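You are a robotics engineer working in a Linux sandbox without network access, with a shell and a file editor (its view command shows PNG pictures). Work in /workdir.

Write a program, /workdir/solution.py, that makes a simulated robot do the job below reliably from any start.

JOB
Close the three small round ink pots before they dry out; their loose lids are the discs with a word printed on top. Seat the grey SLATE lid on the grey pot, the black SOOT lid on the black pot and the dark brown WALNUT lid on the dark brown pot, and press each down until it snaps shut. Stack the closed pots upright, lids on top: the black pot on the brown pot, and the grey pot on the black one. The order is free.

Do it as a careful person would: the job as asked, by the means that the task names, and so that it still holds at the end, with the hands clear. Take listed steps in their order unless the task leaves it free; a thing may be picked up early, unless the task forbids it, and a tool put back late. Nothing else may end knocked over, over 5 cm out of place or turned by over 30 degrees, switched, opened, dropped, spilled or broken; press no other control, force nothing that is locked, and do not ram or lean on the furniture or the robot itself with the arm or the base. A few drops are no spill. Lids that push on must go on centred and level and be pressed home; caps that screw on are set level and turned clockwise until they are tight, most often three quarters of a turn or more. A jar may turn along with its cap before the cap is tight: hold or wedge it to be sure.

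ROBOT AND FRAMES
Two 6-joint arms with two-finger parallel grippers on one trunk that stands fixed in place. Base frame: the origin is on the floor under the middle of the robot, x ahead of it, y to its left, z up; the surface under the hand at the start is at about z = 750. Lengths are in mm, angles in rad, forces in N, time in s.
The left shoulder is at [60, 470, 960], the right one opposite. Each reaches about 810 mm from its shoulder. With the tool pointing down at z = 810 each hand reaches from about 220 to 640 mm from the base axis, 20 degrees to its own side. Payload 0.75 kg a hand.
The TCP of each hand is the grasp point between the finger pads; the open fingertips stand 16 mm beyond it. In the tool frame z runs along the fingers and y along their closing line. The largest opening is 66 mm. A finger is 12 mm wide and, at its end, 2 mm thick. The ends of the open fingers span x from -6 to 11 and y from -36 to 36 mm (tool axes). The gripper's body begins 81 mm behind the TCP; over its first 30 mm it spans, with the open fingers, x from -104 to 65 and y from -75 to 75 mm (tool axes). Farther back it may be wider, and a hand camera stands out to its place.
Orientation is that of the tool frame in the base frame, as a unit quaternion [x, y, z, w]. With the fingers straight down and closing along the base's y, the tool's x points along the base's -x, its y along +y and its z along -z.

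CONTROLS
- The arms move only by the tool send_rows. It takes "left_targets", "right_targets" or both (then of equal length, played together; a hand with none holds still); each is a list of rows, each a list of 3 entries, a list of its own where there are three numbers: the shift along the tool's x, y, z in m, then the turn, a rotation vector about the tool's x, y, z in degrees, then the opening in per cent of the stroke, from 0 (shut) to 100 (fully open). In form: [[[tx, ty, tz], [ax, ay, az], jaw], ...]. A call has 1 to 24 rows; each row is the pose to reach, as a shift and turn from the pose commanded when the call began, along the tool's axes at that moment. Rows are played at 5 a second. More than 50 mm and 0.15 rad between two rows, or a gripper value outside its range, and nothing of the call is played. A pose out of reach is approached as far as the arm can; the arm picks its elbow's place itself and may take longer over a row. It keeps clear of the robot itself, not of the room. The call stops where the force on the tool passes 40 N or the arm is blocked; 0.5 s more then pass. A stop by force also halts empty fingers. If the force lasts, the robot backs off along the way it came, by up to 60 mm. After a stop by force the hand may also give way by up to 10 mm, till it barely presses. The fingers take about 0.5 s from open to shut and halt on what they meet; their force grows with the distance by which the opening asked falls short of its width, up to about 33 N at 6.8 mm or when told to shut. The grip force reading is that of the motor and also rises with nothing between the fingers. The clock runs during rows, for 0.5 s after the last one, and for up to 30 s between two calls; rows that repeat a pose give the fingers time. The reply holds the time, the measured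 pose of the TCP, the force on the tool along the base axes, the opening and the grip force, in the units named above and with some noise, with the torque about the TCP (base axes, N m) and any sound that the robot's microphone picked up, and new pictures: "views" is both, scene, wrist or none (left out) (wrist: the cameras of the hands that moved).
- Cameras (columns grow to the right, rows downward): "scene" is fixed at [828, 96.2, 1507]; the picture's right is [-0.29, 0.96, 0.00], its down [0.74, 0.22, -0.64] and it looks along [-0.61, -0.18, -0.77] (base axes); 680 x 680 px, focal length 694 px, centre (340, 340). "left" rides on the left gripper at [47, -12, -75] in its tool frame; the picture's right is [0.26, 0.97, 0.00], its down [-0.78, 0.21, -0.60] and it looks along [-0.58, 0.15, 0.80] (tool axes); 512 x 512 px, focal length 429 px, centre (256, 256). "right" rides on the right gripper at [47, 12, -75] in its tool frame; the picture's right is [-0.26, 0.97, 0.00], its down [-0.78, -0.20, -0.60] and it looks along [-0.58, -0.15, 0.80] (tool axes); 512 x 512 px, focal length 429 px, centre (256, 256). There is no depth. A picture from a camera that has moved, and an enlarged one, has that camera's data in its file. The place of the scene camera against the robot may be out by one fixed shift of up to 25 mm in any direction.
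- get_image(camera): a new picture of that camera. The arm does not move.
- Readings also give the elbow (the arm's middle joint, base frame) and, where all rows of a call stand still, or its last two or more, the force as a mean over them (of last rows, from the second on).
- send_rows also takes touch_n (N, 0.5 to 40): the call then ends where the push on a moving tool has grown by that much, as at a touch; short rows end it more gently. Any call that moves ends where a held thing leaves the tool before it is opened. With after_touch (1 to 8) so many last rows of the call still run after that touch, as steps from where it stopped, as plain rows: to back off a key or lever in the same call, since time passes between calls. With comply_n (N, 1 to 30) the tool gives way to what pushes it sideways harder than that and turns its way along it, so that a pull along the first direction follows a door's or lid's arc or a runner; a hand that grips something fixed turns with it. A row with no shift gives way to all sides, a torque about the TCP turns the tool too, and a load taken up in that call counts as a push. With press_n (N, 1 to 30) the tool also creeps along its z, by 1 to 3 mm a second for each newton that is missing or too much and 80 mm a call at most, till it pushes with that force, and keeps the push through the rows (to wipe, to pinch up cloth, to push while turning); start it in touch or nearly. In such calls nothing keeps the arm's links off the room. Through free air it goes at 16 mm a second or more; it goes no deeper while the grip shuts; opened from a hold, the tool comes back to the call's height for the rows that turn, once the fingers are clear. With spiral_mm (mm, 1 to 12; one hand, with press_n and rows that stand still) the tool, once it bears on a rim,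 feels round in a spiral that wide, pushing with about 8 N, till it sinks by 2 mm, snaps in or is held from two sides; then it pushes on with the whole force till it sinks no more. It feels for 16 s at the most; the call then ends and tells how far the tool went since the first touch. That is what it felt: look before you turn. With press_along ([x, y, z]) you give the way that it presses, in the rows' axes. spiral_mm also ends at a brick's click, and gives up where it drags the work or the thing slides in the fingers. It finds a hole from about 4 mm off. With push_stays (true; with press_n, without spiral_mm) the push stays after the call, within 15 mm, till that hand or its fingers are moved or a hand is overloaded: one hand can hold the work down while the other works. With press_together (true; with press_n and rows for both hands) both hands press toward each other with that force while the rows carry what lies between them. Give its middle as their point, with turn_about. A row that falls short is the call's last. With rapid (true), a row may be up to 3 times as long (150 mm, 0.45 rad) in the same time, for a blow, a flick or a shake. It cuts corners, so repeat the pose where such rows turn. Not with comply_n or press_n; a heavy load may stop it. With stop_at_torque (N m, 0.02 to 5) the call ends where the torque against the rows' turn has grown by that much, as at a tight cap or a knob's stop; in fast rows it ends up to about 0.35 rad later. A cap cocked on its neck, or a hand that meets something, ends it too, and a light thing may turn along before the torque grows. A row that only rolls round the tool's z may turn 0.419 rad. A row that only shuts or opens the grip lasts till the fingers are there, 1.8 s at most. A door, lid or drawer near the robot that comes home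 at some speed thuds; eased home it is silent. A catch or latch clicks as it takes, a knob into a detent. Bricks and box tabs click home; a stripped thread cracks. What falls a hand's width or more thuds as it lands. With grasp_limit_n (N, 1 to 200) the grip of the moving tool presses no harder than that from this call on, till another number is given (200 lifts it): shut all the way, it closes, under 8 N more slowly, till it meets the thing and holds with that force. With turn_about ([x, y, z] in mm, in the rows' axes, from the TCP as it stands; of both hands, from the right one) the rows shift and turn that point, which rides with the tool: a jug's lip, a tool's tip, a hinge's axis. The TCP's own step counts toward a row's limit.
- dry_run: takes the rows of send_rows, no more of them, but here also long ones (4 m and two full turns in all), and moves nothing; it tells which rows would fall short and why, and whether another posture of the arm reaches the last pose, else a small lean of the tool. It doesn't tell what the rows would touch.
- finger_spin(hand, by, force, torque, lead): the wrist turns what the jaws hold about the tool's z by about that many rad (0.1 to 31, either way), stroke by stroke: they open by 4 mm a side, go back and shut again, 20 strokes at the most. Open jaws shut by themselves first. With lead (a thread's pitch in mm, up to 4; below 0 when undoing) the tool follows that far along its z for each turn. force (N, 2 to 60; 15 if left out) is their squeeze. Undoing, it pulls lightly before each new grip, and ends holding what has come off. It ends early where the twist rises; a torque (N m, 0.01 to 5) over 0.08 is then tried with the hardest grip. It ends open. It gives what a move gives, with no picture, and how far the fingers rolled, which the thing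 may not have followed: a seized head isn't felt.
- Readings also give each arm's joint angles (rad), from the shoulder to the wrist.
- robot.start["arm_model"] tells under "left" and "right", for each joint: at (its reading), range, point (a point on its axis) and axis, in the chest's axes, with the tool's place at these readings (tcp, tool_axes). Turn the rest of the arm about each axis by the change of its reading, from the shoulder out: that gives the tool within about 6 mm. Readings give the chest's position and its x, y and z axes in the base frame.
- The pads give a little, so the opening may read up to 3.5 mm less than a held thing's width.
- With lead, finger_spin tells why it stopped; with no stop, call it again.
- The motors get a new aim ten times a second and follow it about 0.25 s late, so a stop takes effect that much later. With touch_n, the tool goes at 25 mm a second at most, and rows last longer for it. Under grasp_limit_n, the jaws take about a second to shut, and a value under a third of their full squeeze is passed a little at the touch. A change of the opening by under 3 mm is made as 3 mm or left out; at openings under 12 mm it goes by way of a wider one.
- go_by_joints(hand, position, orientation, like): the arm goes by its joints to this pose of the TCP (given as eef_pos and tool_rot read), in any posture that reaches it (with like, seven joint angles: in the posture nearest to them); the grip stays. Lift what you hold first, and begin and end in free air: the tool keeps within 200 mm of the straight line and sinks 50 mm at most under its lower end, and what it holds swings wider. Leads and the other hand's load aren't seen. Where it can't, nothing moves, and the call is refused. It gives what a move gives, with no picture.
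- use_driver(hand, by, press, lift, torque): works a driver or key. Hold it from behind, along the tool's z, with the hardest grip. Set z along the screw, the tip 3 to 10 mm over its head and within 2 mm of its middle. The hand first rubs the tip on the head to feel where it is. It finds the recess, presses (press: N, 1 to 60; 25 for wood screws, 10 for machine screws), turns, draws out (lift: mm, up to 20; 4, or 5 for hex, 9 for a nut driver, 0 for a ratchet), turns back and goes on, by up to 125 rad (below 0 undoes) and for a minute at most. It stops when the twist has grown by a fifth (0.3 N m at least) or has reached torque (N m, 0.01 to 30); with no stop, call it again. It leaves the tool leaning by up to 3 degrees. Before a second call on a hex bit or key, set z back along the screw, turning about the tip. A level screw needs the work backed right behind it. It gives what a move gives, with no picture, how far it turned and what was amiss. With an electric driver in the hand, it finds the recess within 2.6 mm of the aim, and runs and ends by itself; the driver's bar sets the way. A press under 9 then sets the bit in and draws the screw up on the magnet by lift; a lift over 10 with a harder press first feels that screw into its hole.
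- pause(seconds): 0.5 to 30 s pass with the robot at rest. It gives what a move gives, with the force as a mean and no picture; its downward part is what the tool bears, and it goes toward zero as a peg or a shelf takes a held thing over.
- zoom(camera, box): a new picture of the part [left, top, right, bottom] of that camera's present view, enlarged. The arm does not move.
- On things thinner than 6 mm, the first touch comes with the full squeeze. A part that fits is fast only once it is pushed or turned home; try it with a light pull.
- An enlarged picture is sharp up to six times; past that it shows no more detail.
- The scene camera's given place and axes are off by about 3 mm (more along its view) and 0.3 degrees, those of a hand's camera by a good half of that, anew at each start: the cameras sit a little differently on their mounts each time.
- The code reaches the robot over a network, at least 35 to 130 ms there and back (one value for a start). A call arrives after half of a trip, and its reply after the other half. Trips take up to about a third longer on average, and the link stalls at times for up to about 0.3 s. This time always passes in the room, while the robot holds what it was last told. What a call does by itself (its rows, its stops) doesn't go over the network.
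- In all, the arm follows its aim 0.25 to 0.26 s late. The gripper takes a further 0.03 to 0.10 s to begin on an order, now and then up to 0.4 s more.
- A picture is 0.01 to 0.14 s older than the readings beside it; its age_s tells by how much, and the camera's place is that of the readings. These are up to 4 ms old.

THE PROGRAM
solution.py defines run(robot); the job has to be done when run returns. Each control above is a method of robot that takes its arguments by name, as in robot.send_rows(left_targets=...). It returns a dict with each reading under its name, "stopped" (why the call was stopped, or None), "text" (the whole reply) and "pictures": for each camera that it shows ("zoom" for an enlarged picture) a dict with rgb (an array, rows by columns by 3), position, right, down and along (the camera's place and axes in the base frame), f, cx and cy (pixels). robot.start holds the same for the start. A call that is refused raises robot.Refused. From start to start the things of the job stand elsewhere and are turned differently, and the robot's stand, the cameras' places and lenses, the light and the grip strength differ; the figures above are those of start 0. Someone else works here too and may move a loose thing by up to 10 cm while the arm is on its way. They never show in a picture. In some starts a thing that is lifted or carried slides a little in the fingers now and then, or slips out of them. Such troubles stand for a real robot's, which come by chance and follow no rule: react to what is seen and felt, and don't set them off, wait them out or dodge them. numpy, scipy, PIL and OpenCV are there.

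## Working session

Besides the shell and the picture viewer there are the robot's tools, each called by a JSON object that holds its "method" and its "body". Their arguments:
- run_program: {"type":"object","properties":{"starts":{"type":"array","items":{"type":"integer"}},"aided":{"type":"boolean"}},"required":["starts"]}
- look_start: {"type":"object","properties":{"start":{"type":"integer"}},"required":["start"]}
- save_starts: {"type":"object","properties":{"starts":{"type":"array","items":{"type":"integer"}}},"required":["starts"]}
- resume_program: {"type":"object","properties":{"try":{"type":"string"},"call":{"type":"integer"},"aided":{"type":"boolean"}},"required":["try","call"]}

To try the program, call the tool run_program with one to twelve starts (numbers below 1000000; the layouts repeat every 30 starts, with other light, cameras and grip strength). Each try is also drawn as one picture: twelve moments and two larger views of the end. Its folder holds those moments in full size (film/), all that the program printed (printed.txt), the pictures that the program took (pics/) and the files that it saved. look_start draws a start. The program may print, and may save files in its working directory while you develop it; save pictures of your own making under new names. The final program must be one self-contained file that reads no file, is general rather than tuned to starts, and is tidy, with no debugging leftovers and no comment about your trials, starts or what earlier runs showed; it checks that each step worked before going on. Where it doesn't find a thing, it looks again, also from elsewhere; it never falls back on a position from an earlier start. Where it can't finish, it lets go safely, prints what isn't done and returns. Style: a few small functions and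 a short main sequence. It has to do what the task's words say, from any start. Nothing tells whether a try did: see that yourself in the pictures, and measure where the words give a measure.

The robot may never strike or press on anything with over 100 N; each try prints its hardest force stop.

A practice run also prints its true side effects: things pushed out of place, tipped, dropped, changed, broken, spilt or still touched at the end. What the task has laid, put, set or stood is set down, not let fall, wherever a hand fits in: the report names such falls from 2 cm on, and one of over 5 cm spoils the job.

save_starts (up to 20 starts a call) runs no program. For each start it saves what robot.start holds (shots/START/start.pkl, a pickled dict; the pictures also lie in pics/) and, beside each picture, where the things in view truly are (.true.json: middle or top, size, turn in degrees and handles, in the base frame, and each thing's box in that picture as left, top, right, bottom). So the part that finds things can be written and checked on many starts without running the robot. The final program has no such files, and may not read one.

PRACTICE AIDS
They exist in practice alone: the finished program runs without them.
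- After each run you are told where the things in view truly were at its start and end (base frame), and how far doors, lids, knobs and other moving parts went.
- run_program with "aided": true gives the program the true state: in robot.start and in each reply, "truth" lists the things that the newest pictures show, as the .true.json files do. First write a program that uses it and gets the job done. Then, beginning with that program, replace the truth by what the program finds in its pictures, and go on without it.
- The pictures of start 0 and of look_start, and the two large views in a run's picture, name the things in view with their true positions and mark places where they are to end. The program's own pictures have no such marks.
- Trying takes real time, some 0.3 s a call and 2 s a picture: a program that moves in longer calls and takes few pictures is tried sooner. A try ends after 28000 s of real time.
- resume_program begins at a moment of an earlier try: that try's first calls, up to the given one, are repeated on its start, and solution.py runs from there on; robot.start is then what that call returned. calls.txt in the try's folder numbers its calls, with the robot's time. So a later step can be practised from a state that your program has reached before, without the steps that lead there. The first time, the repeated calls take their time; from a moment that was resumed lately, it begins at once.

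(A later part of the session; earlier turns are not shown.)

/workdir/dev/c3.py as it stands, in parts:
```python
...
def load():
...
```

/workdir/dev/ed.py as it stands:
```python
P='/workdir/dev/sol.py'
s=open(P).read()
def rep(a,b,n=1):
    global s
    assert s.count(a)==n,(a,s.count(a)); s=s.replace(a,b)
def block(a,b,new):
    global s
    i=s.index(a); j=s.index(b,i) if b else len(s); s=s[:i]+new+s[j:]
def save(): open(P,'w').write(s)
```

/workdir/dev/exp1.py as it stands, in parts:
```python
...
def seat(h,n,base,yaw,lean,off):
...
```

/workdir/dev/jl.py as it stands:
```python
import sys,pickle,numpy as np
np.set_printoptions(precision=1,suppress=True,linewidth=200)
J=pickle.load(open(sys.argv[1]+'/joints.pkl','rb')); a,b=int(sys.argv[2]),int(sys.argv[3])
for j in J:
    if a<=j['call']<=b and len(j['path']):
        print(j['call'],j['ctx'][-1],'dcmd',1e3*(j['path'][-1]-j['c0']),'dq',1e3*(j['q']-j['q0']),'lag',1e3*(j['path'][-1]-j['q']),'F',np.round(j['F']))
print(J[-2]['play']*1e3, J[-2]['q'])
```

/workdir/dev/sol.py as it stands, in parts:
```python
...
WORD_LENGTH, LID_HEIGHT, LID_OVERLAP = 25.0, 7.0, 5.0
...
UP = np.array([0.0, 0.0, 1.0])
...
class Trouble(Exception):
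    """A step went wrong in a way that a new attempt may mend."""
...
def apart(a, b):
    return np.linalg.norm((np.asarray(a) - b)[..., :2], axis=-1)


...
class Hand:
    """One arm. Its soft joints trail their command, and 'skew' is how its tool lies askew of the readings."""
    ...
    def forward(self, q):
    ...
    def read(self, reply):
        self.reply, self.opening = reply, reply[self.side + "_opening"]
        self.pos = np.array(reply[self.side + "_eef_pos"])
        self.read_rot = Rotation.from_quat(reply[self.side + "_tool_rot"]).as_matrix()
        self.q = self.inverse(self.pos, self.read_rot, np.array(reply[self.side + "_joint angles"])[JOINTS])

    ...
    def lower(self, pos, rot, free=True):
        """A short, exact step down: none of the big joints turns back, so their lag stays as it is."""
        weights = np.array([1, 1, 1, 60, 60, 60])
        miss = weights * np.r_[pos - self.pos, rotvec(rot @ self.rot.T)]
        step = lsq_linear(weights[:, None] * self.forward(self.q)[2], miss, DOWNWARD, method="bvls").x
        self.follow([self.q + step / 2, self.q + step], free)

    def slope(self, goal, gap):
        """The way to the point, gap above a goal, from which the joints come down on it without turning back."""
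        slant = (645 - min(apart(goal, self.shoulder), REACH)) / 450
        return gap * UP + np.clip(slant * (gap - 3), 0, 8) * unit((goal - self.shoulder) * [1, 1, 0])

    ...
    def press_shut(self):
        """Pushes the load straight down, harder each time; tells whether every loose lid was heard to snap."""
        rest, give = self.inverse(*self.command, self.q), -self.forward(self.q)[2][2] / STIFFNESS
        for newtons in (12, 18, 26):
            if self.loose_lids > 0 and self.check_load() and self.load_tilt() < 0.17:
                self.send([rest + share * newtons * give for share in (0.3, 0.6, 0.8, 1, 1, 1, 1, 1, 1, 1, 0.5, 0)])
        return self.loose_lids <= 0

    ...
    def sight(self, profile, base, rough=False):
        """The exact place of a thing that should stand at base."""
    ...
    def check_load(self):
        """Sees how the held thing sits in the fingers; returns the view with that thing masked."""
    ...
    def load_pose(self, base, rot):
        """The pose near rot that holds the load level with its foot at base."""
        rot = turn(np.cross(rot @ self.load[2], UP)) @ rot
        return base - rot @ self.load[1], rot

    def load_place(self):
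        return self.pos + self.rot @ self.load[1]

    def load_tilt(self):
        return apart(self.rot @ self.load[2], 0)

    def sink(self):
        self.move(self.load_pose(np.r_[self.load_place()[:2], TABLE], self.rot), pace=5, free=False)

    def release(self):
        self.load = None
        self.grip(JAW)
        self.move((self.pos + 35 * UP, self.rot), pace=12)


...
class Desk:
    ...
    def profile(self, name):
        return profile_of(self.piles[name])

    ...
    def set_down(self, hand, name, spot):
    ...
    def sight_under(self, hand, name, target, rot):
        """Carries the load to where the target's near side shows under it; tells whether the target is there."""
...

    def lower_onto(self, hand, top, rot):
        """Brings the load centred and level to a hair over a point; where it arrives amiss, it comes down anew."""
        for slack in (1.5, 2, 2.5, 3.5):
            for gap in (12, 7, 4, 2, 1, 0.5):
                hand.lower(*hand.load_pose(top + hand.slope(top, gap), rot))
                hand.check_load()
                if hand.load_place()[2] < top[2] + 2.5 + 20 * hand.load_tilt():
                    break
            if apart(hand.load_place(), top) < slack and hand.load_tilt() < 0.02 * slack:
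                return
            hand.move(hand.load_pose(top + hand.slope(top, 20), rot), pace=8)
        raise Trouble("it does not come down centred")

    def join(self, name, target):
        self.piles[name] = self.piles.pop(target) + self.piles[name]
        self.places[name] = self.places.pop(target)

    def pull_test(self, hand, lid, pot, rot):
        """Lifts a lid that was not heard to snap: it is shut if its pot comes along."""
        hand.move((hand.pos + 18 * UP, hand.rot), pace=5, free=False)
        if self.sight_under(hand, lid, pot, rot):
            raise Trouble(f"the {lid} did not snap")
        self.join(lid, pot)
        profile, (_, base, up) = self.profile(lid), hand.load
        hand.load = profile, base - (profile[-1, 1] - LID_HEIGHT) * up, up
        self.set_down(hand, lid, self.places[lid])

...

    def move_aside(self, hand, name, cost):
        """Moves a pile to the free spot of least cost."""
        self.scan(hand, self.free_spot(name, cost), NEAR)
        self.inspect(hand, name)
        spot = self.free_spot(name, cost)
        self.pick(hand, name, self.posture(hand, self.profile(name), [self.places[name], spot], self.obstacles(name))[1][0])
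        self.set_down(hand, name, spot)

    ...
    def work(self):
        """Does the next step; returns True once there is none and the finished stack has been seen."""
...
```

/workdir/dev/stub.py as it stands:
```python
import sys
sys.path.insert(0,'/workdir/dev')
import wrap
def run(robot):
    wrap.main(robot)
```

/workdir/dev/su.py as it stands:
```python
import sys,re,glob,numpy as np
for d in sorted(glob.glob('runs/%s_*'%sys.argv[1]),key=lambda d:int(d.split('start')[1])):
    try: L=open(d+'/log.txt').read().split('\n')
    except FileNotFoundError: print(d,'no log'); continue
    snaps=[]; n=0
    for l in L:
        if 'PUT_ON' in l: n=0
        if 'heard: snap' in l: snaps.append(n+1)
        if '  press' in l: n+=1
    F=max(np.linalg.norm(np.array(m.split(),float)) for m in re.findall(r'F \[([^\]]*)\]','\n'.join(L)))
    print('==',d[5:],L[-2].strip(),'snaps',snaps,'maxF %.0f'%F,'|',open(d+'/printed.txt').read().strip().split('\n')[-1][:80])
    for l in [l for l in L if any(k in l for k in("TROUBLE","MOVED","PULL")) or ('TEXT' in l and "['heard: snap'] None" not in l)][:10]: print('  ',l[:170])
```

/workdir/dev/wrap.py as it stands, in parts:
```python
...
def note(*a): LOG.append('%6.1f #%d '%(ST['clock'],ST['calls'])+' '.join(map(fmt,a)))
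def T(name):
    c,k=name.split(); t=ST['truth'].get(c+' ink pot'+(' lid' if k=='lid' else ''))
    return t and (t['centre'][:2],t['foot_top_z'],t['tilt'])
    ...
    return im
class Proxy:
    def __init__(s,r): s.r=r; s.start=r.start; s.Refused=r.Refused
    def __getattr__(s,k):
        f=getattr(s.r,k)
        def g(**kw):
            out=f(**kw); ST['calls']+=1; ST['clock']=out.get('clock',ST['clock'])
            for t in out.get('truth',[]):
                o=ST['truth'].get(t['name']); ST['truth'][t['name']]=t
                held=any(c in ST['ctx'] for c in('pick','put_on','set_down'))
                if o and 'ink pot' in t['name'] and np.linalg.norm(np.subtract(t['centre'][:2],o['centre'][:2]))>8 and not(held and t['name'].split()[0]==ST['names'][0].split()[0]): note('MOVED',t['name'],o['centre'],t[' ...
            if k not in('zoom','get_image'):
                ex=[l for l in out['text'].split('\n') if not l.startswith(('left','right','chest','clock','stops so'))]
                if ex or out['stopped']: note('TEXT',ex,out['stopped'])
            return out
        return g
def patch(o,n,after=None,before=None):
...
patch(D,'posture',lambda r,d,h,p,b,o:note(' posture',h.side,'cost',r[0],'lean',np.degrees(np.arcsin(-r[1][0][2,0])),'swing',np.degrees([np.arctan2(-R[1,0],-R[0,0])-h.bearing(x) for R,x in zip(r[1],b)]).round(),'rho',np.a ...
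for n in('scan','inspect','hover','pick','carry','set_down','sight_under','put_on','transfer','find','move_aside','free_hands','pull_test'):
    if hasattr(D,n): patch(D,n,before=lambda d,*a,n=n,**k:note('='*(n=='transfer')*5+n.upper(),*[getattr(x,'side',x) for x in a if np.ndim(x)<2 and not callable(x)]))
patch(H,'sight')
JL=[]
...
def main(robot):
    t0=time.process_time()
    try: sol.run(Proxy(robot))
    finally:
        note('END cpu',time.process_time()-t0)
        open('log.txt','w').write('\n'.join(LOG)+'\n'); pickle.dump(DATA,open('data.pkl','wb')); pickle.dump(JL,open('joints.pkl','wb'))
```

```bash
cd /workdir; cat > dev/seg.py <<'E'
import sys,re
t=open(sys.argv[1]+'/log.txt').read().split('PUT_ON')[int(sys.argv[2])].split('FREE_HANDS')[0].split('\n')
go=0
for l in t:
    if 'fit sight_under' in l: go=1
    if go and '  load' not in l: print(re.sub(r'\.0\b','',re.sub(r' +',' ',re.sub(r' d \[.*?\]','',l)))[:170].replace('fit check_load','').replace('right','').replace('left',''))
E
python3 dev/seg.py runs/025_start10 2; echo; python3 dev/seg.py runs/025_start11 5
```

```text
 138.4 #92 fit sight_under h18 [471.3 -26.4 749.7] tilt [-0.2 -0.1] score 0.59
 140.4 #93 lower  [473.1 -24.2 797.1] err [2. 0.2 1.7] rot [ 0.1 0.2 -0.1] F [3. 4. 4.] ([475, -26], [781, 788], 1) ([471, -28], [750, 768], 0)
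 140.4 #94  h7 [474.1 -25.1 781.4] tilt [ 0.2 -0.1] score 0.76
 142.1 #95 lower  [472.6 -24.8 792.1] err [1.2 0.5 0.3] rot [ 0.1 0.2 -0.1] F [6. 4. 4.] ([473, -27], [774, 782], 1) ([471, -28], [750, 768], 0)
 142.1 #96  h7 [472.8 -25.4 775.1] tilt [ 0.2 -0.1] score 0.75
 144.4 #97 lower  [472.3 -25.1 789.1] err [-2.2 -1.6 -6. ] rot [-0.6 0.2 0. ] F [11. 11. 1.] ([469, -29], [764, 774], 3) ([469, -29], [750, 768], 0)
 144.4 #98  h7 [469.3 -27.8 765.8] tilt [-1.6 -1.8] score 0.71
 146.3 #99 move  [474.4 -22.7 805. ] err [1. 2.9 8.6] q5 1.33 F [-22. -23. 0.] open 42.90 ([475, -23], [796, 804], 1) ([469, -29], [750, 768], 0)
 147.7 #100 lower  [473.6 -23.6 797. ] err [0.6 1.7 3.1] rot [ 0.4 -0.2 -0.2] F [4. 5. 6.] ([473, -25], [782, 790], 1) ([469, -29], [750, 768], 0)
 147.7 #101  h7 [472.9 -23.5 782.9] tilt [-0.2 -0.2] score 0.76
 149.4 #102 lower  [473.1 -24.2 791.9] err [-2.5 -2.6 -6.6] rot [-0.4 0.4 -0.1] F [10. 10. 2.] ([470, -30], [768, 775], 0) ([469, -29], [750, 768], 0)
 149.4 #103  h7 [469.2 -28.6 768.1] tilt [0.3 0.3] score 0.78
 151.3 #104 move  [474.4 -22.7 805. ] err [ 0.8 -0.4 0.2] q5 1.33 F [-8. -8. 1.] open 42.90 ([474, -26], [788, 795], 0) ([469, -29], [750, 768], 0)
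 152.7 #105 lower  [473.6 -23.6 797. ] err [1.3 0.4 0.8] rot [ 0.1 -0.1 -0.1] F [9. 8. 2.] ([474, -26], [780, 787], 0) ([469, -29], [750, 768], 0)
 152.7 #106  h7 [473.5 -24.9 780.7] tilt [0. 0.1] score 0.76
 154.4 #107 lower  [473.1 -24.2 791.9] err [-0.9 -1.8 -3. ] rot [-0.5 0.6 -0.1] F [12. 13. 0.] ([471, -29], [771, 779], 0) ([469, -29], [750, 768], 0)
 154.4 #108  h7 [470.7 -27.8 771.7] tilt [0.5 0.4] score 0.76
 156.1 #109 lower  [472.7 -24.6 789. ] err [-0.9 -0.4 -0.3] rot [-0.4 0.4 0.2] F [-11. -13. 1.] ([471, -28], [771, 778], 0) ([469, -29], [750, 768], 0)
 156.1 #110  h7 [470.3 -26.8 771.6] tilt [0.5 0.5] score 0.75
 157.8 #111 lower  [472.6 -24.7 786.9] err [0.1 0.3 2.3] rot [-0.2 0.3 0.2] F [-13. -11. 0.] ([472, -28], [771, 779], 0) ([469, -29], [750, 768], 0)
 157.8 #112  h7 [471.3 -26.1 772. ] tilt [0.1 0.1] score 0.77
 159.5 #113 lower  [472.7 -24.7 786. ] err [0.7 0.8 0.3] rot [ 0.2 -0.1 -0.1] F [0. 0. 2.] ([473, -27], [768, 776], 1) ([469, -29], [750, 768], 0)
 159.5 #114  h7 [472.1 -25.5 769.1] tilt [-0.1 -0.3] score 0.78
 161.2 #115 lower  [472.7 -24.7 782. ] err [0.7 1.1 2.6] rot [ 0.1 -0.6 0.2] F [-15. -15. 2.] ([473, -27], [766, 775], 3) ([469, -30], [750, 768], 0)
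 161.2 #116  h7 [472.1 -25.4 767.3] tilt [1.4 2.6] score 0.77
 164.9 #117 press [471.4 -26.4 765.6] F [-12. -13. 3.] ([472, -28], [760, 777], 10) ([470, -30], [750, 768], 0)
 164.9 #118  h7 [471.3 -26.6 765.7] tilt [6.1 7.6] score 0.77
 168.7 #119 TEXT ['heard: snap'] None
 168.7 #119 press [471.8 -24.6 766.1] F [8. 8. 2.] ([473, -25], [767, 776], 1) ([473, -25], [754, 774], 1)
 170.8 #120 grip 56.00 55.90 0.00
 172.4 #121 move  [473.4 -22.3 819.2] err [-0.3 -0.4 -2.3] q5 1.33 F [12. 13. -6.] open 55.90 ([472, -26], [763, 770], 0) ([472, -26], [750, 768], 0)
 172.4 #122 fit sight h20 [472.1 -25. 750.4] tilt [ 0.2 -0.1] score 0.55
 172.4 #122 

 327.9 #228 fit sight_under h38 [457.1 47.7 748.2] tilt [ 0. -0.1] score 0.74
 330.1 #229 lower  [456.5 47. 821.4] err [2.1 1.1 6.4] rot [-0.1 -0.7 0.5] F [5. 4. 5.] ([456, 54], [816, 824], 1) ([452, 50], [781, 788], 0)
 330.1 #230  h16 [460.3 49.8 804.2] tilt [-0.7 0.1] score 0.77
 331.9 #231 lower  [456. 46.4 816.4] err [-0.2 -0.3 -3.1] rot [-0.7 0.2 -0.1] F [ -8. -11. 2.] ([453, 52], [801, 809], 2) ([452, 50], [781, 788], 0)
 331.9 #232  h16 [457.1 47.5 789.7] tilt [0.3 0.8] score 0.80
 333.7 #233 lower  [455.8 46.1 813.3] err [-0.4 -0.2 -0.4] rot [-0.9 0.4 0. ] F [-2. -2. 2.] ([452, 52], [800, 809], 2) ([452, 50], [781, 788], 0)
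 333.7 #234  h16 [456.6 47.3 789.3] tilt [0.5 0.9] score 0.79
 335.5 #235 lower  [455.7 46. 811.3] err [-2.6 0.5 -1.2] rot [-0.5 1.1 -0. ] F [-2. -1. 2.] ([450, 53], [797, 806], 2) ([452, 50], [781, 788], 0)
 335.5 #236  h16 [454.1 48. 786.5] tilt [1.1 0.4] score 0.79
 337.6 #237 move  [457.2 48.1 829.3] err [2.5 0.4 2.1] q5 1.31 F [16. 22. -4.] open 40.90 ([456, 54], [820, 828], 1) ([452, 50], [781, 788], 0)
 339 #238 lower  [456.5 47.1 821.3] err [0.1 0.4 5.5] rot [-0.4 0.2 -0.1] F [ 4. 6. -6.] ([453, 53], [815, 823], 1) ([452, 50], [781, 788], 0)
 339 #239  h16 [458. 49.1 803.2] tilt [0. 0.4] score 0.79
 340.9 #240 lower  [456. 46.4 816.4] err [ 1.8 2.8 11.4] rot [ 0.4 -0.5 0. ] F [17. 22. -2.] ([455, 55], [816, 824], 0) ([452, 50], [781, 788], 0)
 340.9 #241  h16 [459.4 51.1 804.2] tilt [-0.4 -0.4] score 0.79
 342.7 #242 lower  [455.7 46. 813.4] err [-0.1 2.4 9.9] rot [0.4 0.1 0.2] F [12. 16. 2.] ([453, 55], [811, 819], 1) ([452, 50], [781, 788], 0)
 342.7 #243  h16 [457. 50.3 799.7] tilt [ 0.1 -0.3] score 0.79
 344.5 #244 lower  [455.7 45.9 811.3] err [1.5 0.1 4.8] rot [ 0.2 -0.2 -0.1] F [ 9. 13. 3.] ([455, 53], [805, 812], 1) ([452, 50], [781, 788], 0)
 344.5 #245  h16 [458.7 47.8 792.6] tilt [-0.2 -0.2] score 0.78
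 346.3 #246 lower  [455.7 45.9 810.3] err [ 1.5 -0.5 -1.1] rot [ 0. -0.1 0. ] F [-12. -15. 2.] ([455, 52], [797, 805], 1) ([452, 50], [781, 788], 0)
 346.3 #247  h16 [458.7 47.2 785.7] tilt [-0. -0.2] score 0.79
 348.3 #248 grip 56.00 55.80 0.10
 350.2 #249 move  [457.4 44.6 843.6] err [ -0.4 -1.3 -12.1] q5 1.30 F [-0. -2. -9.] open 55.80 ([455, 52], [797, 804], 0) ([452, 50], [781, 788], 0)
 350.2 #250 fit sight h54 [460.2 48.4 747.6] tilt [-0.3 -0.5] score 0.71
 350.2 #250 
```

```bash
cd /workdir; cat > /tmp/t3.py <<'E'
import sys,glob,pickle,numpy as np
np.set_printoptions(precision=1,suppress=True,linewidth=200)
rows=[]
for f in sorted(glob.glob('runs/02[45]*/joints.pkl')):
    J=pickle.load(open(f,'rb')); seg=0
    for a in J:
        if a['ctx'][-1]!='lower': seg+=1; continue
        rows.append((f[5:16],seg,a['call'],1e3*(a['path'][-1]-a['c0']),1e3*(a['q']-a['q0']),1e3*(a['path'][-1]-a['q']),a['q'],a['ctx']))
print(len(rows))
for j,name,sg in((0,'yaw',0),(1,'shoulder',1),(2,'elbow',1),(4,'wrist',-1)):
    print(name)
    dq=np.array([r[4][j] for r in rows]); lag=np.array([r[5][j] for r in rows]); dc=np.array([r[3][j] for r in rows])
    for lo,hi in((-99,-12),(-12,-6),(-6,-2.5),(-2.5,2.5),(2.5,6),(6,12),(12,20),(20,99)):
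        m=(dq>=lo)&(dq<hi)
        if m.sum()>3: print('  dq',lo,hi,'n',m.sum(),'lag pct',np.percentile(lag[m],[5,25,50,75,95]),'dcmd',np.percentile(dc[m],[5,50,95]))
    d=[];e=[]
    for a,b in zip(rows,rows[1:]):
        if a[:2]==b[:2] and sg:
            if sg*a[4][j]>5 and sg*b[4][j]>5: d.append(b[5][j]-a[5][j])
            if sg*a[4][j]>5 and abs(b[4][j])<2.5: e.append(b[5][j]-a[5][j])
    if d: print('  moved->moved lag change',len(d),np.percentile(d,[5,25,50,75,95]),' moved->stuck',len(e),np.percentile(e,[5,25,50,75,95]))
E
python3 /tmp/t3.py; python3 dev/jl.py runs/025_start10 93 115
```

```text
680
yaw
  dq -99 -12 n 6 lag pct [-3.6 -3.  -2.6 -1.8 -1. ] dcmd [-19.6 -18.5 -15.2]
  dq -12 -6 n 25 lag pct [-4.5 -3.7 -2.6 -1.2  0.7] dcmd [-15.6 -10.9  -4.1]
  dq -6 -2.5 n 60 lag pct [-5.4 -3.4 -2.3 -1.2  0.5] dcmd [-10.1  -4.   -0. ]
  dq -2.5 2.5 n 494 lag pct [-3.3 -1.5  0.6  2.3  4.4] dcmd [-3.5  0.2  6. ]
  dq 2.5 6 n 76 lag pct [-0.9  1.2  2.3  3.3  5.4] dcmd [0.2 3.6 9. ]
  dq 6 12 n 14 lag pct [-0.6  1.   2.3  3.9  4.8] dcmd [1.8 5.7 9.4]
  dq 12 20 n 4 lag pct [2.8 3.1 3.6 4.2 4.9] dcmd [17.7 18.8 19.8]
shoulder
  dq -12 -6 n 6 lag pct [-46.8 -26.2 -14.   -3.1   0.3] dcmd [0.  0.  0.1]
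  dq -6 -2.5 n 11 lag pct [-38.4 -33.1  -4.1   1.5   9.6] dcmd [0.  0.1 0.1]
  dq -2.5 2.5 n 267 lag pct [-8.5  0.8  4.6  8.7 13.6] dcmd [0.  0.2 6.6]
  dq 2.5 6 n 158 lag pct [-2.8  3.9  7.7 11.1 15.3] dcmd [ 0.   3.6 11.5]
  dq 6 12 n 137 lag pct [-0.2  6.5  9.6 12.4 16.5] dcmd [ 0.7  7.  43.7]
  dq 12 20 n 55 lag pct [-1.2  5.   9.3 11.9 16. ] dcmd [ 5.5 11.9 21.8]
  dq 20 99 n 45 lag pct [ 2.4  9.  10.4 14.6 17.3] dcmd [18.1 27.8 42.9]
  moved->moved lag change 90 [-6.5 -3.7 -1.7 -0.5  1.5]  moved->stuck 63 [-2.1 -0.9 -0.1  1.2  4.4]
elbow
  dq -12 -6 n 5 lag pct [-3.4  6.9  8.9  9.7 19.6] dcmd [-0.   0.   8.4]
  dq -6 -2.5 n 15 lag pct [ 2.   9.7 12.2 16.1 32.7] dcmd [-0.   0.4 23. ]
  dq -2.5 2.5 n 168 lag pct [-1.4  4.5  8.6 12.5 21.2] dcmd [-0.   1.4 11.6]
  dq 2.5 6 n 105 lag pct [ 0.4  5.6  8.4 12.4 18.6] dcmd [-0.   5.2 13.2]
  dq 6 12 n 130 lag pct [ 1.2  6.4  8.5 11.9 20.7] dcmd [ 1.7 10.7 27. ]
  dq 12 20 n 143 lag pct [-0.4  6.7 11.1 15.8 25.4] dcmd [ 5.4 15.  35.5]
  dq 20 99 n 113 lag pct [-1.3  5.6  9.1 14.6 24.9] dcmd [11.  26.8 61. ]
  moved->moved lag change 191 [-11.6  -5.5  -1.3   2.2   7.7]  moved->stuck 94 [-1.9 -0.2  1.1  3.   8.9]
wrist
  dq -99 -12 n 379 lag pct [-17.5 -10.8  -6.5  -3.4   1.3] dcmd [-47.  -20.8  -9.4]
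  dq -12 -6 n 132 lag pct [-17.7 -11.5  -6.4  -3.3   1.4] dcmd [-20.1 -10.8  -2.3]
  dq -6 -2.5 n 74 lag pct [-18.3 -11.4  -8.3  -3.2   0.5] dcmd [-16.4  -8.   -0.4]
  dq -2.5 2.5 n 85 lag pct [-19.9 -12.7  -9.   -4.9   1.2] dcmd [-11.3  -5.1   0. ]
  dq 2.5 6 n 8 lag pct [-19.8 -15.4 -10.4  -5.4  -1.1] dcmd [-14.2  -5.7  -0. ]
  moved->moved lag change 305 [-7.5 -3.   1.2  4.5 10.8]  moved->stuck 63 [-10.1  -7.1  -4.9  -2.1   1. ]
93 lower dcmd [ -0.9   0.1  22.8   5.6 -26.6   0.6] dq [-4.4  7.5  1.9  8.1 -7.9 -2.6] lag [ -1.7  -6.5  26.7  -1.4 -22.2   4.9] F [3. 4. 4.]
95 lower dcmd [  5.8   0.   22.7  -3.8 -19.7   2.5] dq [  1.3   2.7  16.6   0.1 -19.3   0.5] lag [  2.9  -9.2  32.8  -5.3 -22.6   6.9] F [6. 4. 4.]
97 lower dcmd [ 2.1  0.  11.1 -4.  -7.8  1.6] dq [  4.4  -1.5  34.1  -8.5 -25.2   4.5] lag [ 0.6 -7.7  9.8 -0.8 -5.1  3.9] F [11. 11.  1.]
99 move dcmd [  -0.1   56.1 -201.5   -3.5  181.7    5.8] dq [   1.4   50.6 -207.4   -1.9  187.2    3.1] lag [ -1.   -2.1  15.7  -2.3 -10.6   6.6] F [-22. -23.   0.]
100 lower dcmd [ -1.6   3.7  48.8  -1.4 -41.4   1.8] dq [ -0.7   4.2  36.9  -0.3 -36.6   5.4] lag [ -1.9  -2.7  27.6  -3.3 -15.4   3. ] F [4. 5. 6.]
102 lower dcmd [ -2.3   0.   27.4   1.3 -22.1 -10.1] dq [ -1.3  -0.9  51.    0.4 -34.8  -2.5] lag [-2.9 -1.8  4.1 -2.5 -2.7 -4.6] F [10. 10.  2.]
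104 move dcmd [ -0.1   3.9 -73.8  -0.2  62.7  -0.8] dq [ -1.6   9.1 -85.4   0.2  71.9  -5.9] lag [ -1.4  -7.   15.7  -2.9 -11.9   0.5] F [-8. -8.  1.]
105 lower dcmd [  1.4   0.1  26.7  -0.2 -24.3   8.5] dq [  0.3   0.1  25.2   0.2 -29.8   5.8] lag [-0.2 -7.  17.2 -3.2 -6.4  3.2] F [9. 8. 2.]
107 lower dcmd [  0.9   0.   19.7   0.6 -15.3  -7.3] dq [ -0.3   1.6  26.1   1.2 -15.1  -1.2] lag [ 0.9 -8.5 10.8 -3.9 -6.5 -2.9] F [12. 13.  0.]
109 lower dcmd [ 1.3  0.1  0.3 -1.1 -8.  -1.2] dq [ 1.8  1.1 -1.3 -0.7 -1.5 -4.3] lag [  0.4  -9.6  12.4  -4.3 -12.9   0.3] F [-11. -13.   1.]
111 lower dcmd [ -0.1   0.    6.7  -1.4 -13.4   7.3] dq [-0.2 -1.9  2.4 -0.4 -6.9 -0.2] lag [  0.5  -7.7  16.7  -5.2 -19.5   7.8] F [-13. -11.   0.]
113 lower dcmd [ -0.4   0.   11.2   0.6 -13.4   2.9] dq [ -0.6   0.3   9.8   1.3 -17.2   5. ] lag [  0.7  -8.   18.1  -5.9 -15.7   5.7] F [0. 0. 2.]
115 lower dcmd [ 0.6  5.5  3.4 -1.6 -4.  -8.8] dq [ 2.9 -0.1  6.1 -8.2 -9.2 -1.4] lag [ -1.7  -2.4  15.4   0.7 -10.5  -1.6] F [-15. -15.   2.]
[[ -1.6 -30.3  -1.6  -5.7  -3.3  -3. ]
 [  1.1   5.9   5.1  -0.3  -3.5   4.7]] [0.8 0.1 2.1 0.  1.  0. ]
```

```bash
cd /workdir; cat > solution.py <<'E'
import numpy as np, pickle
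from scipy.spatial.transform import Rotation as R
def run(robot):
    s=robot.start
    R0=R.from_quat(s['right_tool_rot']); out=[]; z=[0]
    def go(tag,dz,rolls):
        d=(R0.inv().apply([0,0,dz])/1000).tolist()
        r=robot.send_rows(right_targets=[[d,[0,0,a],0] for a in rolls]); z[0]+=dz
        out.append((tag,z[0],{k:v for k,v in r.items() if k.startswith('right')}))
    go('up',40,[0]*5); go('down',-10,[0]*5)
    for i in range(14): go('plain',-1.5,[0]*4)
    go('up',31,[0]*5); go('down',-10,[0]*5)
    for i in range(14): go('roll',-1.5,[0,3,3,0,0])
    pickle.dump(out,open('exp.pkl','wb'))
E
```

```text
(no output)
```

{"method": "resume_program", "body": {"try": "025_start10", "call": 92}}

```text
start 10: the program ran to its end; ended at 187 s after 32 calls; force stops 0; side effects: ink pot/cap is still touched; ink pot/cap does not stay where it was left; picture: runs/026_start10/film.png
truly, at the start (base frame, mm): walnut ink pot middle [339.0, 206.0, 758.0], turned -44.0 degrees; soot ink pot middle [471.0, -28.0, 759.0], turned -57.0 degrees; slate ink pot middle [506.0, -106.0, 757.0], turned -67.0 degrees; walnut ink pot lid middle [360.0, 140.0, 753.0], turned -90.0 degrees; soot ink pot lid middle [360.0, 0.0, 753.0], turned -90.0 degrees; slate ink pot lid middle [360.0, -140.0, 753.0], turned -90.0 degrees; washi tape roll middle [410.0, -260.0, 757.0], turned -90.0 degrees; journal card middle [635.0, 79.0, 766.0], turned 114.0 degrees; red album page middle [644.0, 63.0, 766.0], turned to 180.5 degrees (shut 0.0, open 180.0); chipboard card middle [595.0, 295.0, 750.0], turned -87.0 degrees; album cover middle [642.0, 63.0, 756.0], turned to 180.5 degrees (shut 0.0, open 180.0); album tie middle [643.0, 181.0, 752.0]; album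 tie middle [659.0, -207.0, 753.0]; album tie middle [662.0, 173.0, 752.0]
truly, at the end (base frame, mm): walnut ink pot middle [338.0, 206.0, 758.0], turned -44.0 degrees; soot ink pot middle [471.0, -28.0, 759.0], turned -57.0 degrees; slate ink pot middle [506.0, -106.0, 757.0], turned -67.0 degrees; walnut ink pot lid middle [338.0, 206.0, 764.0], turned -86.0 degrees; soot ink pot lid middle [475.0, -27.0, 796.0], turned -102.0 degrees; slate ink pot lid middle [360.0, -140.0, 753.0], turned -90.0 degrees; journal card middle [635.0, 79.0, 766.0], turned 114.0 degrees; red album page middle [644.0, 63.0, 766.0], turned to 180.5 degrees (shut 0.0, open 180.0); album cover middle [642.0, 63.0, 756.0], turned to 180.5 degrees (shut 0.0, open 180.0); olive album page middle [707.0, -83.0, 773.0], turned to -0.0 degrees (shut 0.0, open 180.0); paper bag album middle [706.0, -80.0, 767.0], turned -66.0 degrees; striped album page middle [710.0, -83.0, 782.0], turned to -0.0 degrees (shut 0.0, open 180.0); washi tape roll middle [410.0, -260.0, 757.0], turned -90.0 degrees; album tie middle [659.0, -207.0, 753.0]; album tie middle [643.0, 181.0, 752.0]; album tie middle [662.0, 173.0, 752.0]
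truly, parts that move: red album page turns from 0 (shut) to 180 (open) degrees: 180.5 at the start, 180.5 to 180.5 on the way, 180.5 at the end; album cover turns from 0 (shut) to 180 (open) degrees: 180.5 at the start, 180.5 to 180.5 on the way, 180.5 at the end; striped album page turns from 0 (shut) to 180 (open) degrees: -0 at the start, -0 to -0 on the way, -0 at the end; olive album page turns from 0 (shut) to 180 (open) degrees: -0 at the start, -0 to -0 on the way, -0 at the end; brown album page turns from 0 (shut) to 180 (open) degrees: -0 at the start, -0 to -0 on the way, -0 at the end
```

```bash
cd /workdir; cp dev/stub.py solution.py; cat > /tmp/t4.py <<'E'
import sys,pickle,numpy as np,glob
sys.path.insert(0,'/workdir/dev'); import sol
np.set_printoptions(precision=1,suppress=True,linewidth=200)
class R: start=pickle.load(open('/workdir/shots/10/start.pkl','rb'))
h=sol.Hand(R,'right'); D=pickle.load(open(sorted(glob.glob('runs/*/exp.pkl'))[-1],'rb')); q0=None
for tag,z,r in D:
    h.read(r); J=h.forward(h.q)[2]; tau=J.T@np.r_[r['right_ft_force'],np.array(r['right_moment'])*1e3]/1e3
    if q0 is None: q0,p0=h.q,h.pos-[0,0,z]
    print(tag,z,h.pos-p0-[0,0,z],'dq',(1e3*(h.q-q0))[[1,2,4]],'tau',tau[[1,2]],'%.2f'%tau[4])
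E
python3 /tmp/t4.py
```

```text
up 40 [0. 0. 0.] dq [0. 0. 0.] tau [4.7 2.4] -0.06
down 30 [2.  1.9 9. ] dq [ -2.4   9.4 -24.2] tau [-1.1 -3.9] -3.41
plain 28.5 [2.  1.8 9.8] dq [ -2.   11.1 -26.2] tau [-2.6 -6.1] -5.04
plain 27.0 [ 2.2  1.9 11.1] dq [ -3.5  15.1 -31.2] tau [-2.5 -5.6] -4.50
plain 25.5 [1.3 1.  9.5] dq [ -4.5  27.1 -39.8] tau [-2.7 -6.1] -4.97
plain 24.0 [ 1.4  1.2 11.1] dq [ -4.2  26.3 -40. ] tau [-0.8 -2.4] -1.92
plain 22.5 [ 1.5  1.2 12.8] dq [ -4.   25.3 -39.2] tau [-0.5 -2.1] -1.76
plain 21.0 [ 1.8  1.6 14.7] dq [ -3.6  23.4 -39.5] tau [ 0.4 -0.3] -0.30
plain 19.5 [ 2.2  2.  16.5] dq [ -2.9  21.1 -39.8] tau [1.2 1.5] 1.14
plain 18.0 [ 3.1  2.8 18.2] dq [ -4.   23.4 -48. ] tau [-2.8 -3.7] -2.32
plain 16.5 [ 2.7  2.6 17.9] dq [ -4.4  30.1 -54.5] tau [-0.6 -1.2] -0.82
plain 15.0 [ 2.8  2.8 19.4] dq [ -5.2  31.9 -57.3] tau [-1.7 -2.5] -1.56
plain 13.5 [ 2.9  2.9 20.8] dq [ -4.2  30.4 -56.7] tau [-1.2 -1.2] -0.48
plain 12.0 [ 3.4  3.2 22.3] dq [ -5.9  34.2 -63.2] tau [-1.4 -1.2] -0.33
plain 10.5 [ 3.5  3.3 23.8] dq [ -5.1  32.5 -62.4] tau [1.7 3.6] 3.01
plain 9.0 [ 3.8  3.6 25.4] dq [ -4.9  32.  -64. ] tau [0.4 2.7] 2.75
up 40.0 [2.2 2.1 8.2] dq [ -5.2 -16.5   9. ] tau [4.4 3.7] 1.48
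down 30.0 [ 3.7  4.2 17.6] dq [ -4.8 -14.1  -7.2] tau [-3.  -5.2] -3.88
roll 28.5 [ 2.5  3.  16. ] dq [ -4.7  -4.3 -11. ] tau [4.  5.2] 3.39
roll 27.0 [ 3.1  4.  19.4] dq [ -7.1  -5.5 -13.6] tau [0.8 0.8] 0.63
roll 25.5 [ 3.7  4.4 21.6] dq [ -3.5 -14.8  -7.9] tau [3.7 6. ] 4.45
roll 24.0 [ 2.7  3.8 17.6] dq [ -3.3   3.3 -25.1] tau [2.6 3.5] 2.23
roll 22.5 [ 3.1  3.8 18. ] dq [ -4.7  10.1 -34.2] tau [0.8 0.8] 0.45
roll 21.0 [ 2.7  3.3 19.7] dq [ -5.8  11.2 -31.6] tau [4. 6.] 4.22
roll 19.5 [ 2.9  3.4 19.7] dq [ -5.   14.8 -37.9] tau [3.7 5.7] 4.01
roll 18.0 [ 3.2  4.1 22.1] dq [ -4.8  11.8 -37.8] tau [2.7 4.7] 3.58
roll 16.5 [ 3.4  4.1 23.7] dq [ -3.9   9.7 -36.4] tau [3.2 5.2] 3.78
roll 15.0 [ 4.4  5.  24.5] dq [ -4.6  14.1 -48.4] tau [-2.5 -2.8] -1.56
roll 13.5 [ 3.4  4.2 21.6] dq [ -3.6  26.9 -59.1] tau [1.  2.4] 1.91
roll 12.0 [ 2.9  3.  21.8] dq [ -4.1  31.9 -59.1] tau [2.7 4.9] 3.64
roll 10.5 [ 3.2  3.7 24.4] dq [ -3.5  27.1 -57. ] tau [0.2 1.8] 1.88
roll 9.0 [ 3.6  3.8 23.4] dq [ -3.4  35.8 -70.3] tau [1.4 3.3] 2.72
```

```bash
cd /workdir; cat > dev/slide.py <<'E'
import sys,re,glob,numpy as np
for f in sorted(glob.glob('runs/%s_*/log.txt'%sys.argv[1])):
    prev=None
    for l in open(f):
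        if 'PICK' in l: prev=None
        if ' press ' in l: prev=None
        m=re.search(r'#(\d+)    load \[(.*?)\] \[(.*?)\] open (\S+)',l)
        if m:
            v=np.array((m[2]+' '+m[3]).split(),float)
            if prev is not None and (np.linalg.norm((v-prev)[:3])>1.0 or np.linalg.norm((v-prev)[3:])>2.5): print(f[5:-8],m[1],prev,v,m[4])
            prev=v
E
python3 dev/slide.py '02[345]'; cat > /tmp/t5.py <<'E'
exec(open('/tmp/t3.py').read().split("print(len(rows))")[0])
for j in (0,1,2,3,4,5):
    X=[];y=[]
    for a,b,c in zip(rows,rows[1:],rows[2:]):
        if a[:2]==c[:2] and 'press_shut' not in c[7]: X.append([b[5][j]-a[5][j]]); y.append(c[5][j]-b[5][j])
    X=np.array(X);y=np.array(y); k=np.linalg.lstsq(X,y,rcond=None)[0]
    print(j,len(y),np.round(k*100),'%.1f %.1f'%(y.std(),(y-X@k).std()))
E
python3 /tmp/t5.py
```

```text
023_start28 185 [ 3.1 -0.1 16.7  0.6  1.6] [ 2.6 -0.4 16.7 -3.   0.3] 40.60
024_start13 102 [ 2.4 -0.  15.8 -0.4  0. ] [ 1.9 -0.3 15.7 -4.2 -1.2] 42.70
024_start28 105 [ 2.2 -0.  16.5 -5.3  0.1] [ 2.4 -0.  16.6 -7.9  0.1] 42.60
024_start28 144 [ 3.  -0.  16.5  0.1  0.1] [ 3.1 -0.1 16.7 -2.8  0. ] 40.60
024_start3 79 [ 3.   0.  16.2 -2.4 -0.3] [ 2.4  0.3 16.3 -5.7  0.6] 42.50
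024_start3 82 [ 2.4  0.3 16.3 -5.7  0.6] [ 2.9  0.1 16.3 -2.2 -0.3] 42.50
025_start1 165 [ 1.7 -0.  16.7 -0.   0.6] [ 1.5 -0.1 18.9  2.9  1.2] 40.60
025_start10 46 [ 3.3  0.1 16.2  0.1  0. ] [ 2.7  0.3 16.1 -3.7  0.8] 42.90
025_start10 98 [ 4.1 -0.1 16.9 -8.9  0.2] [ 3.9 -0.1 16.9 -6.  -0.1] 42.90
025_start10 116 [ 3.9 -0.1 16.9 -5.9 -0. ] [ 4.1 -0.2 16.9 -9.1  0.3] 42.90
025_start10 160 [ 2.2 -0.1 16.4 -2.3 -0.1] [ 1.6 -0.5 16.1 -7.1 -0.2] 40.70
025_start11 93 [ 3.2  0.  15.7 -2.4  0.1] [ 2.6 -0.3 15.5 -6.3 -1.1] 42.80
025_start11 154 [ 3.3 -0.1 16.2  0.2  0.7] [ 2.9 -0.3 16.2 -3.3 -0.4] 40.70
025_start12 109 [ 4.3 -0.1 16.4 -7.2  0.1] [  3.1  -0.7  17.2 -10.6  -2.5] 42.80
025_start2 163 [ 3.2 -0.  16.5 -0.   0.2] [ 2.7 -0.3 16.4 -3.9 -1. ] 40.60
025_start4 45 [ 2.3  0.  16.7 -0.3  0.3] [ 1.7  0.3 16.8 -3.3  1.4] 42.80
025_start4 89 [ 5.3  0.  16.3  1.   0.6] [ 5.   0.2 16.2 -1.8  1.5] 42.80
025_start4 161 [ 4.1 -0.1 16.1  0.6  0.7] [ 3.6 -0.3 16.  -3.  -0.1] 41.00
025_start9 42 [ 2.6  0.  16.6  0.3 -0.3] [ 2.1  0.3 16.5 -3.1  0.8] 42.60
025_start9 45 [ 2.1  0.3 16.5 -3.1  0.8] [ 2.6  0.  16.6  0.4 -0.3] 42.60
025_start9 162 [ 2.6 -0.1 17.1  0.2  0.3] [ 2.2 -0.4 16.7 -4.5  0. ] 40.50
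0 362 [4.] 2.3 2.3
1 362 [5.] 2.7 2.7
2 362 [-9.] 5.2 5.2
3 362 [-18.] 4.1 4.1
4 362 [-28.] 5.9 5.6
5 362 [-11.] 4.8 4.8
```

```bash
cd /workdir; cat > /tmp/e.py <<'E'
import sys; sys.path.insert(0,'/workdir/dev')
from ed import *
block('    def lower_onto(self','    def join','')
block('    def pull_test(self','    def move_aside','''    def set_down_shut(self, hand, lid, pot):
        """Sets down a pot that has come along with its lid, which shows that the lid is fast."""
        self.join(lid, pot)
        profile, (_, base, up) = self.profile(lid), hand.load
        hand.load = profile, base - (profile[-1, 1] - LID_HEIGHT) * up, up
        self.set_down(hand, lid, self.places[lid])

    def put_on(self, hand, name, target, rot):
        """Seats the load on the target, and lifts it for a new try where that does not work."""
        hand.loose_lids = closing = int(target.endswith("pot"))
        for tries, slack in enumerate((2, 2.5, 3, 3, 4)):
            if not self.sight_under(hand, name, target, rot):
                if closing and tries:
                    return self.set_down_shut(hand, name, target)
                raise Trouble(f"the {target} is not where it was")
            if hand.seat(self.places[target] + self.profile(target)[-1, 1] * UP, rot, slack):
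                self.join(name, target)
                hand.release()
                self.places[name] = hand.sight(self.profile(name), self.places[name], rough=True)
                return
        raise Trouble(f"the {name} does not go on")

''')
rep('''    def sink(self):
''','''    def seat(self, top, rot, slack):
        """Lowers the load to a hair over a point and presses shut what is loose; tells whether that worked."""
        loose = self.loose_lids
        for gap in (12, 7, 4, 2, 1, 0.5):
            self.lower(*self.load_pose(top + self.slope(top, gap), rot))
            self.check_load()
            miss = self.load_place() - top
            if miss[2] < 2.5 + 20 * self.load_tilt():
                break
        if self.loose_lids == loose and (apart(miss, 0) > slack or miss[2] > 6 or self.load_tilt() > 0.07):
            return False
        if self.loose_lids > 0:
            self.lower(*self.load_pose(top - 3 * loose * UP, rot), free=False)
        return self.press_shut() or not loose

    def sink(self):
''')
save()
s=open('/workdir/dev/wrap.py').read()
s=s.replace("""            out=f(**kw); ST['calls']+=1;""","""            out=f(**kw); out=fault(s.r,k,kw,out); ST['calls']+=1;""")
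s=s.replace("class Proxy:","""import json
FAULTS=[]
def fault(r,k,kw,out):
    if k!='send_rows': return out
    for F in FAULTS:
        if F.get('done') or list(ST.get('names',[]))!=F['step']: continue
        if F['kind']=='deaf' and 'snap' in out['text']:
            F['done']=1; out['text']=out['text'].replace('snap','xxxx'); note('FAULT deaf')
        if F['kind']=='slip' and F['ctx'] in ST['ctx']:
            F['n']-=1
            if F['n']<=0:
                F['done']=1; key=list(kw)[0]; note('FAULT slip')
                out=r.send_rows(**{key:[[[0,0,0],[0,0,0],80]]*4+[[[0,0,0],[0,0,0],0]]*4})
    return out
class Proxy:""")
s=s.replace("    t0=time.process_time()\n","""    t0=time.process_time()
    import os
    FAULTS[:]=json.load(open('/workdir/dev/faults.json')).get(os.path.basename(os.getcwd()).split('start')[-1],[]); note('cwd',os.getcwd(),len(FAULTS))
""")
s=s.replace("'pull_test')","'set_down_shut')").replace("patch(H,'sight')","patch(H,'sight'); patch(H,'seat')")
open('/workdir/dev/wrap.py','w').write(s)
E
python3 /tmp/e.py; sed -i 's/"MOVED","PULL"/"MOVED","FAULT","_SHUT"/; s/\[:10\]/[:14]/' dev/su.py; python3 - <<'E'
import json
W,S,G=['walnut lid','walnut pot'],['soot lid','soot pot'],['slate lid','slate pot']; S2=['soot lid','walnut lid']; G2=['slate lid','soot lid']
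slip=lambda st,ctx,n:dict(kind='slip',step=st,ctx=ctx,n=n); deaf=lambda st:dict(kind='deaf',step=st)
json.dump({'15':[deaf(W),slip(S,'sight_under',1),slip(S2,'sight_under',2)],
 '16':[slip(W,'seat',2),deaf(G),slip(G2,'seat',1)],
 '28':[deaf(W),slip(G,'seat',1),slip(S2,'seat',1)],
 '17':[slip(W,'pick',7),slip(G2,'sight_under',3)]},open('/workdir/dev/faults.json','w'))
E
python3 -c "
import sys; sys.path.insert(0,'/workdir/dev'); import wrap"; head -3 runs/025_start1/printed.txt
```

```text
The pots are closed and stacked.
```

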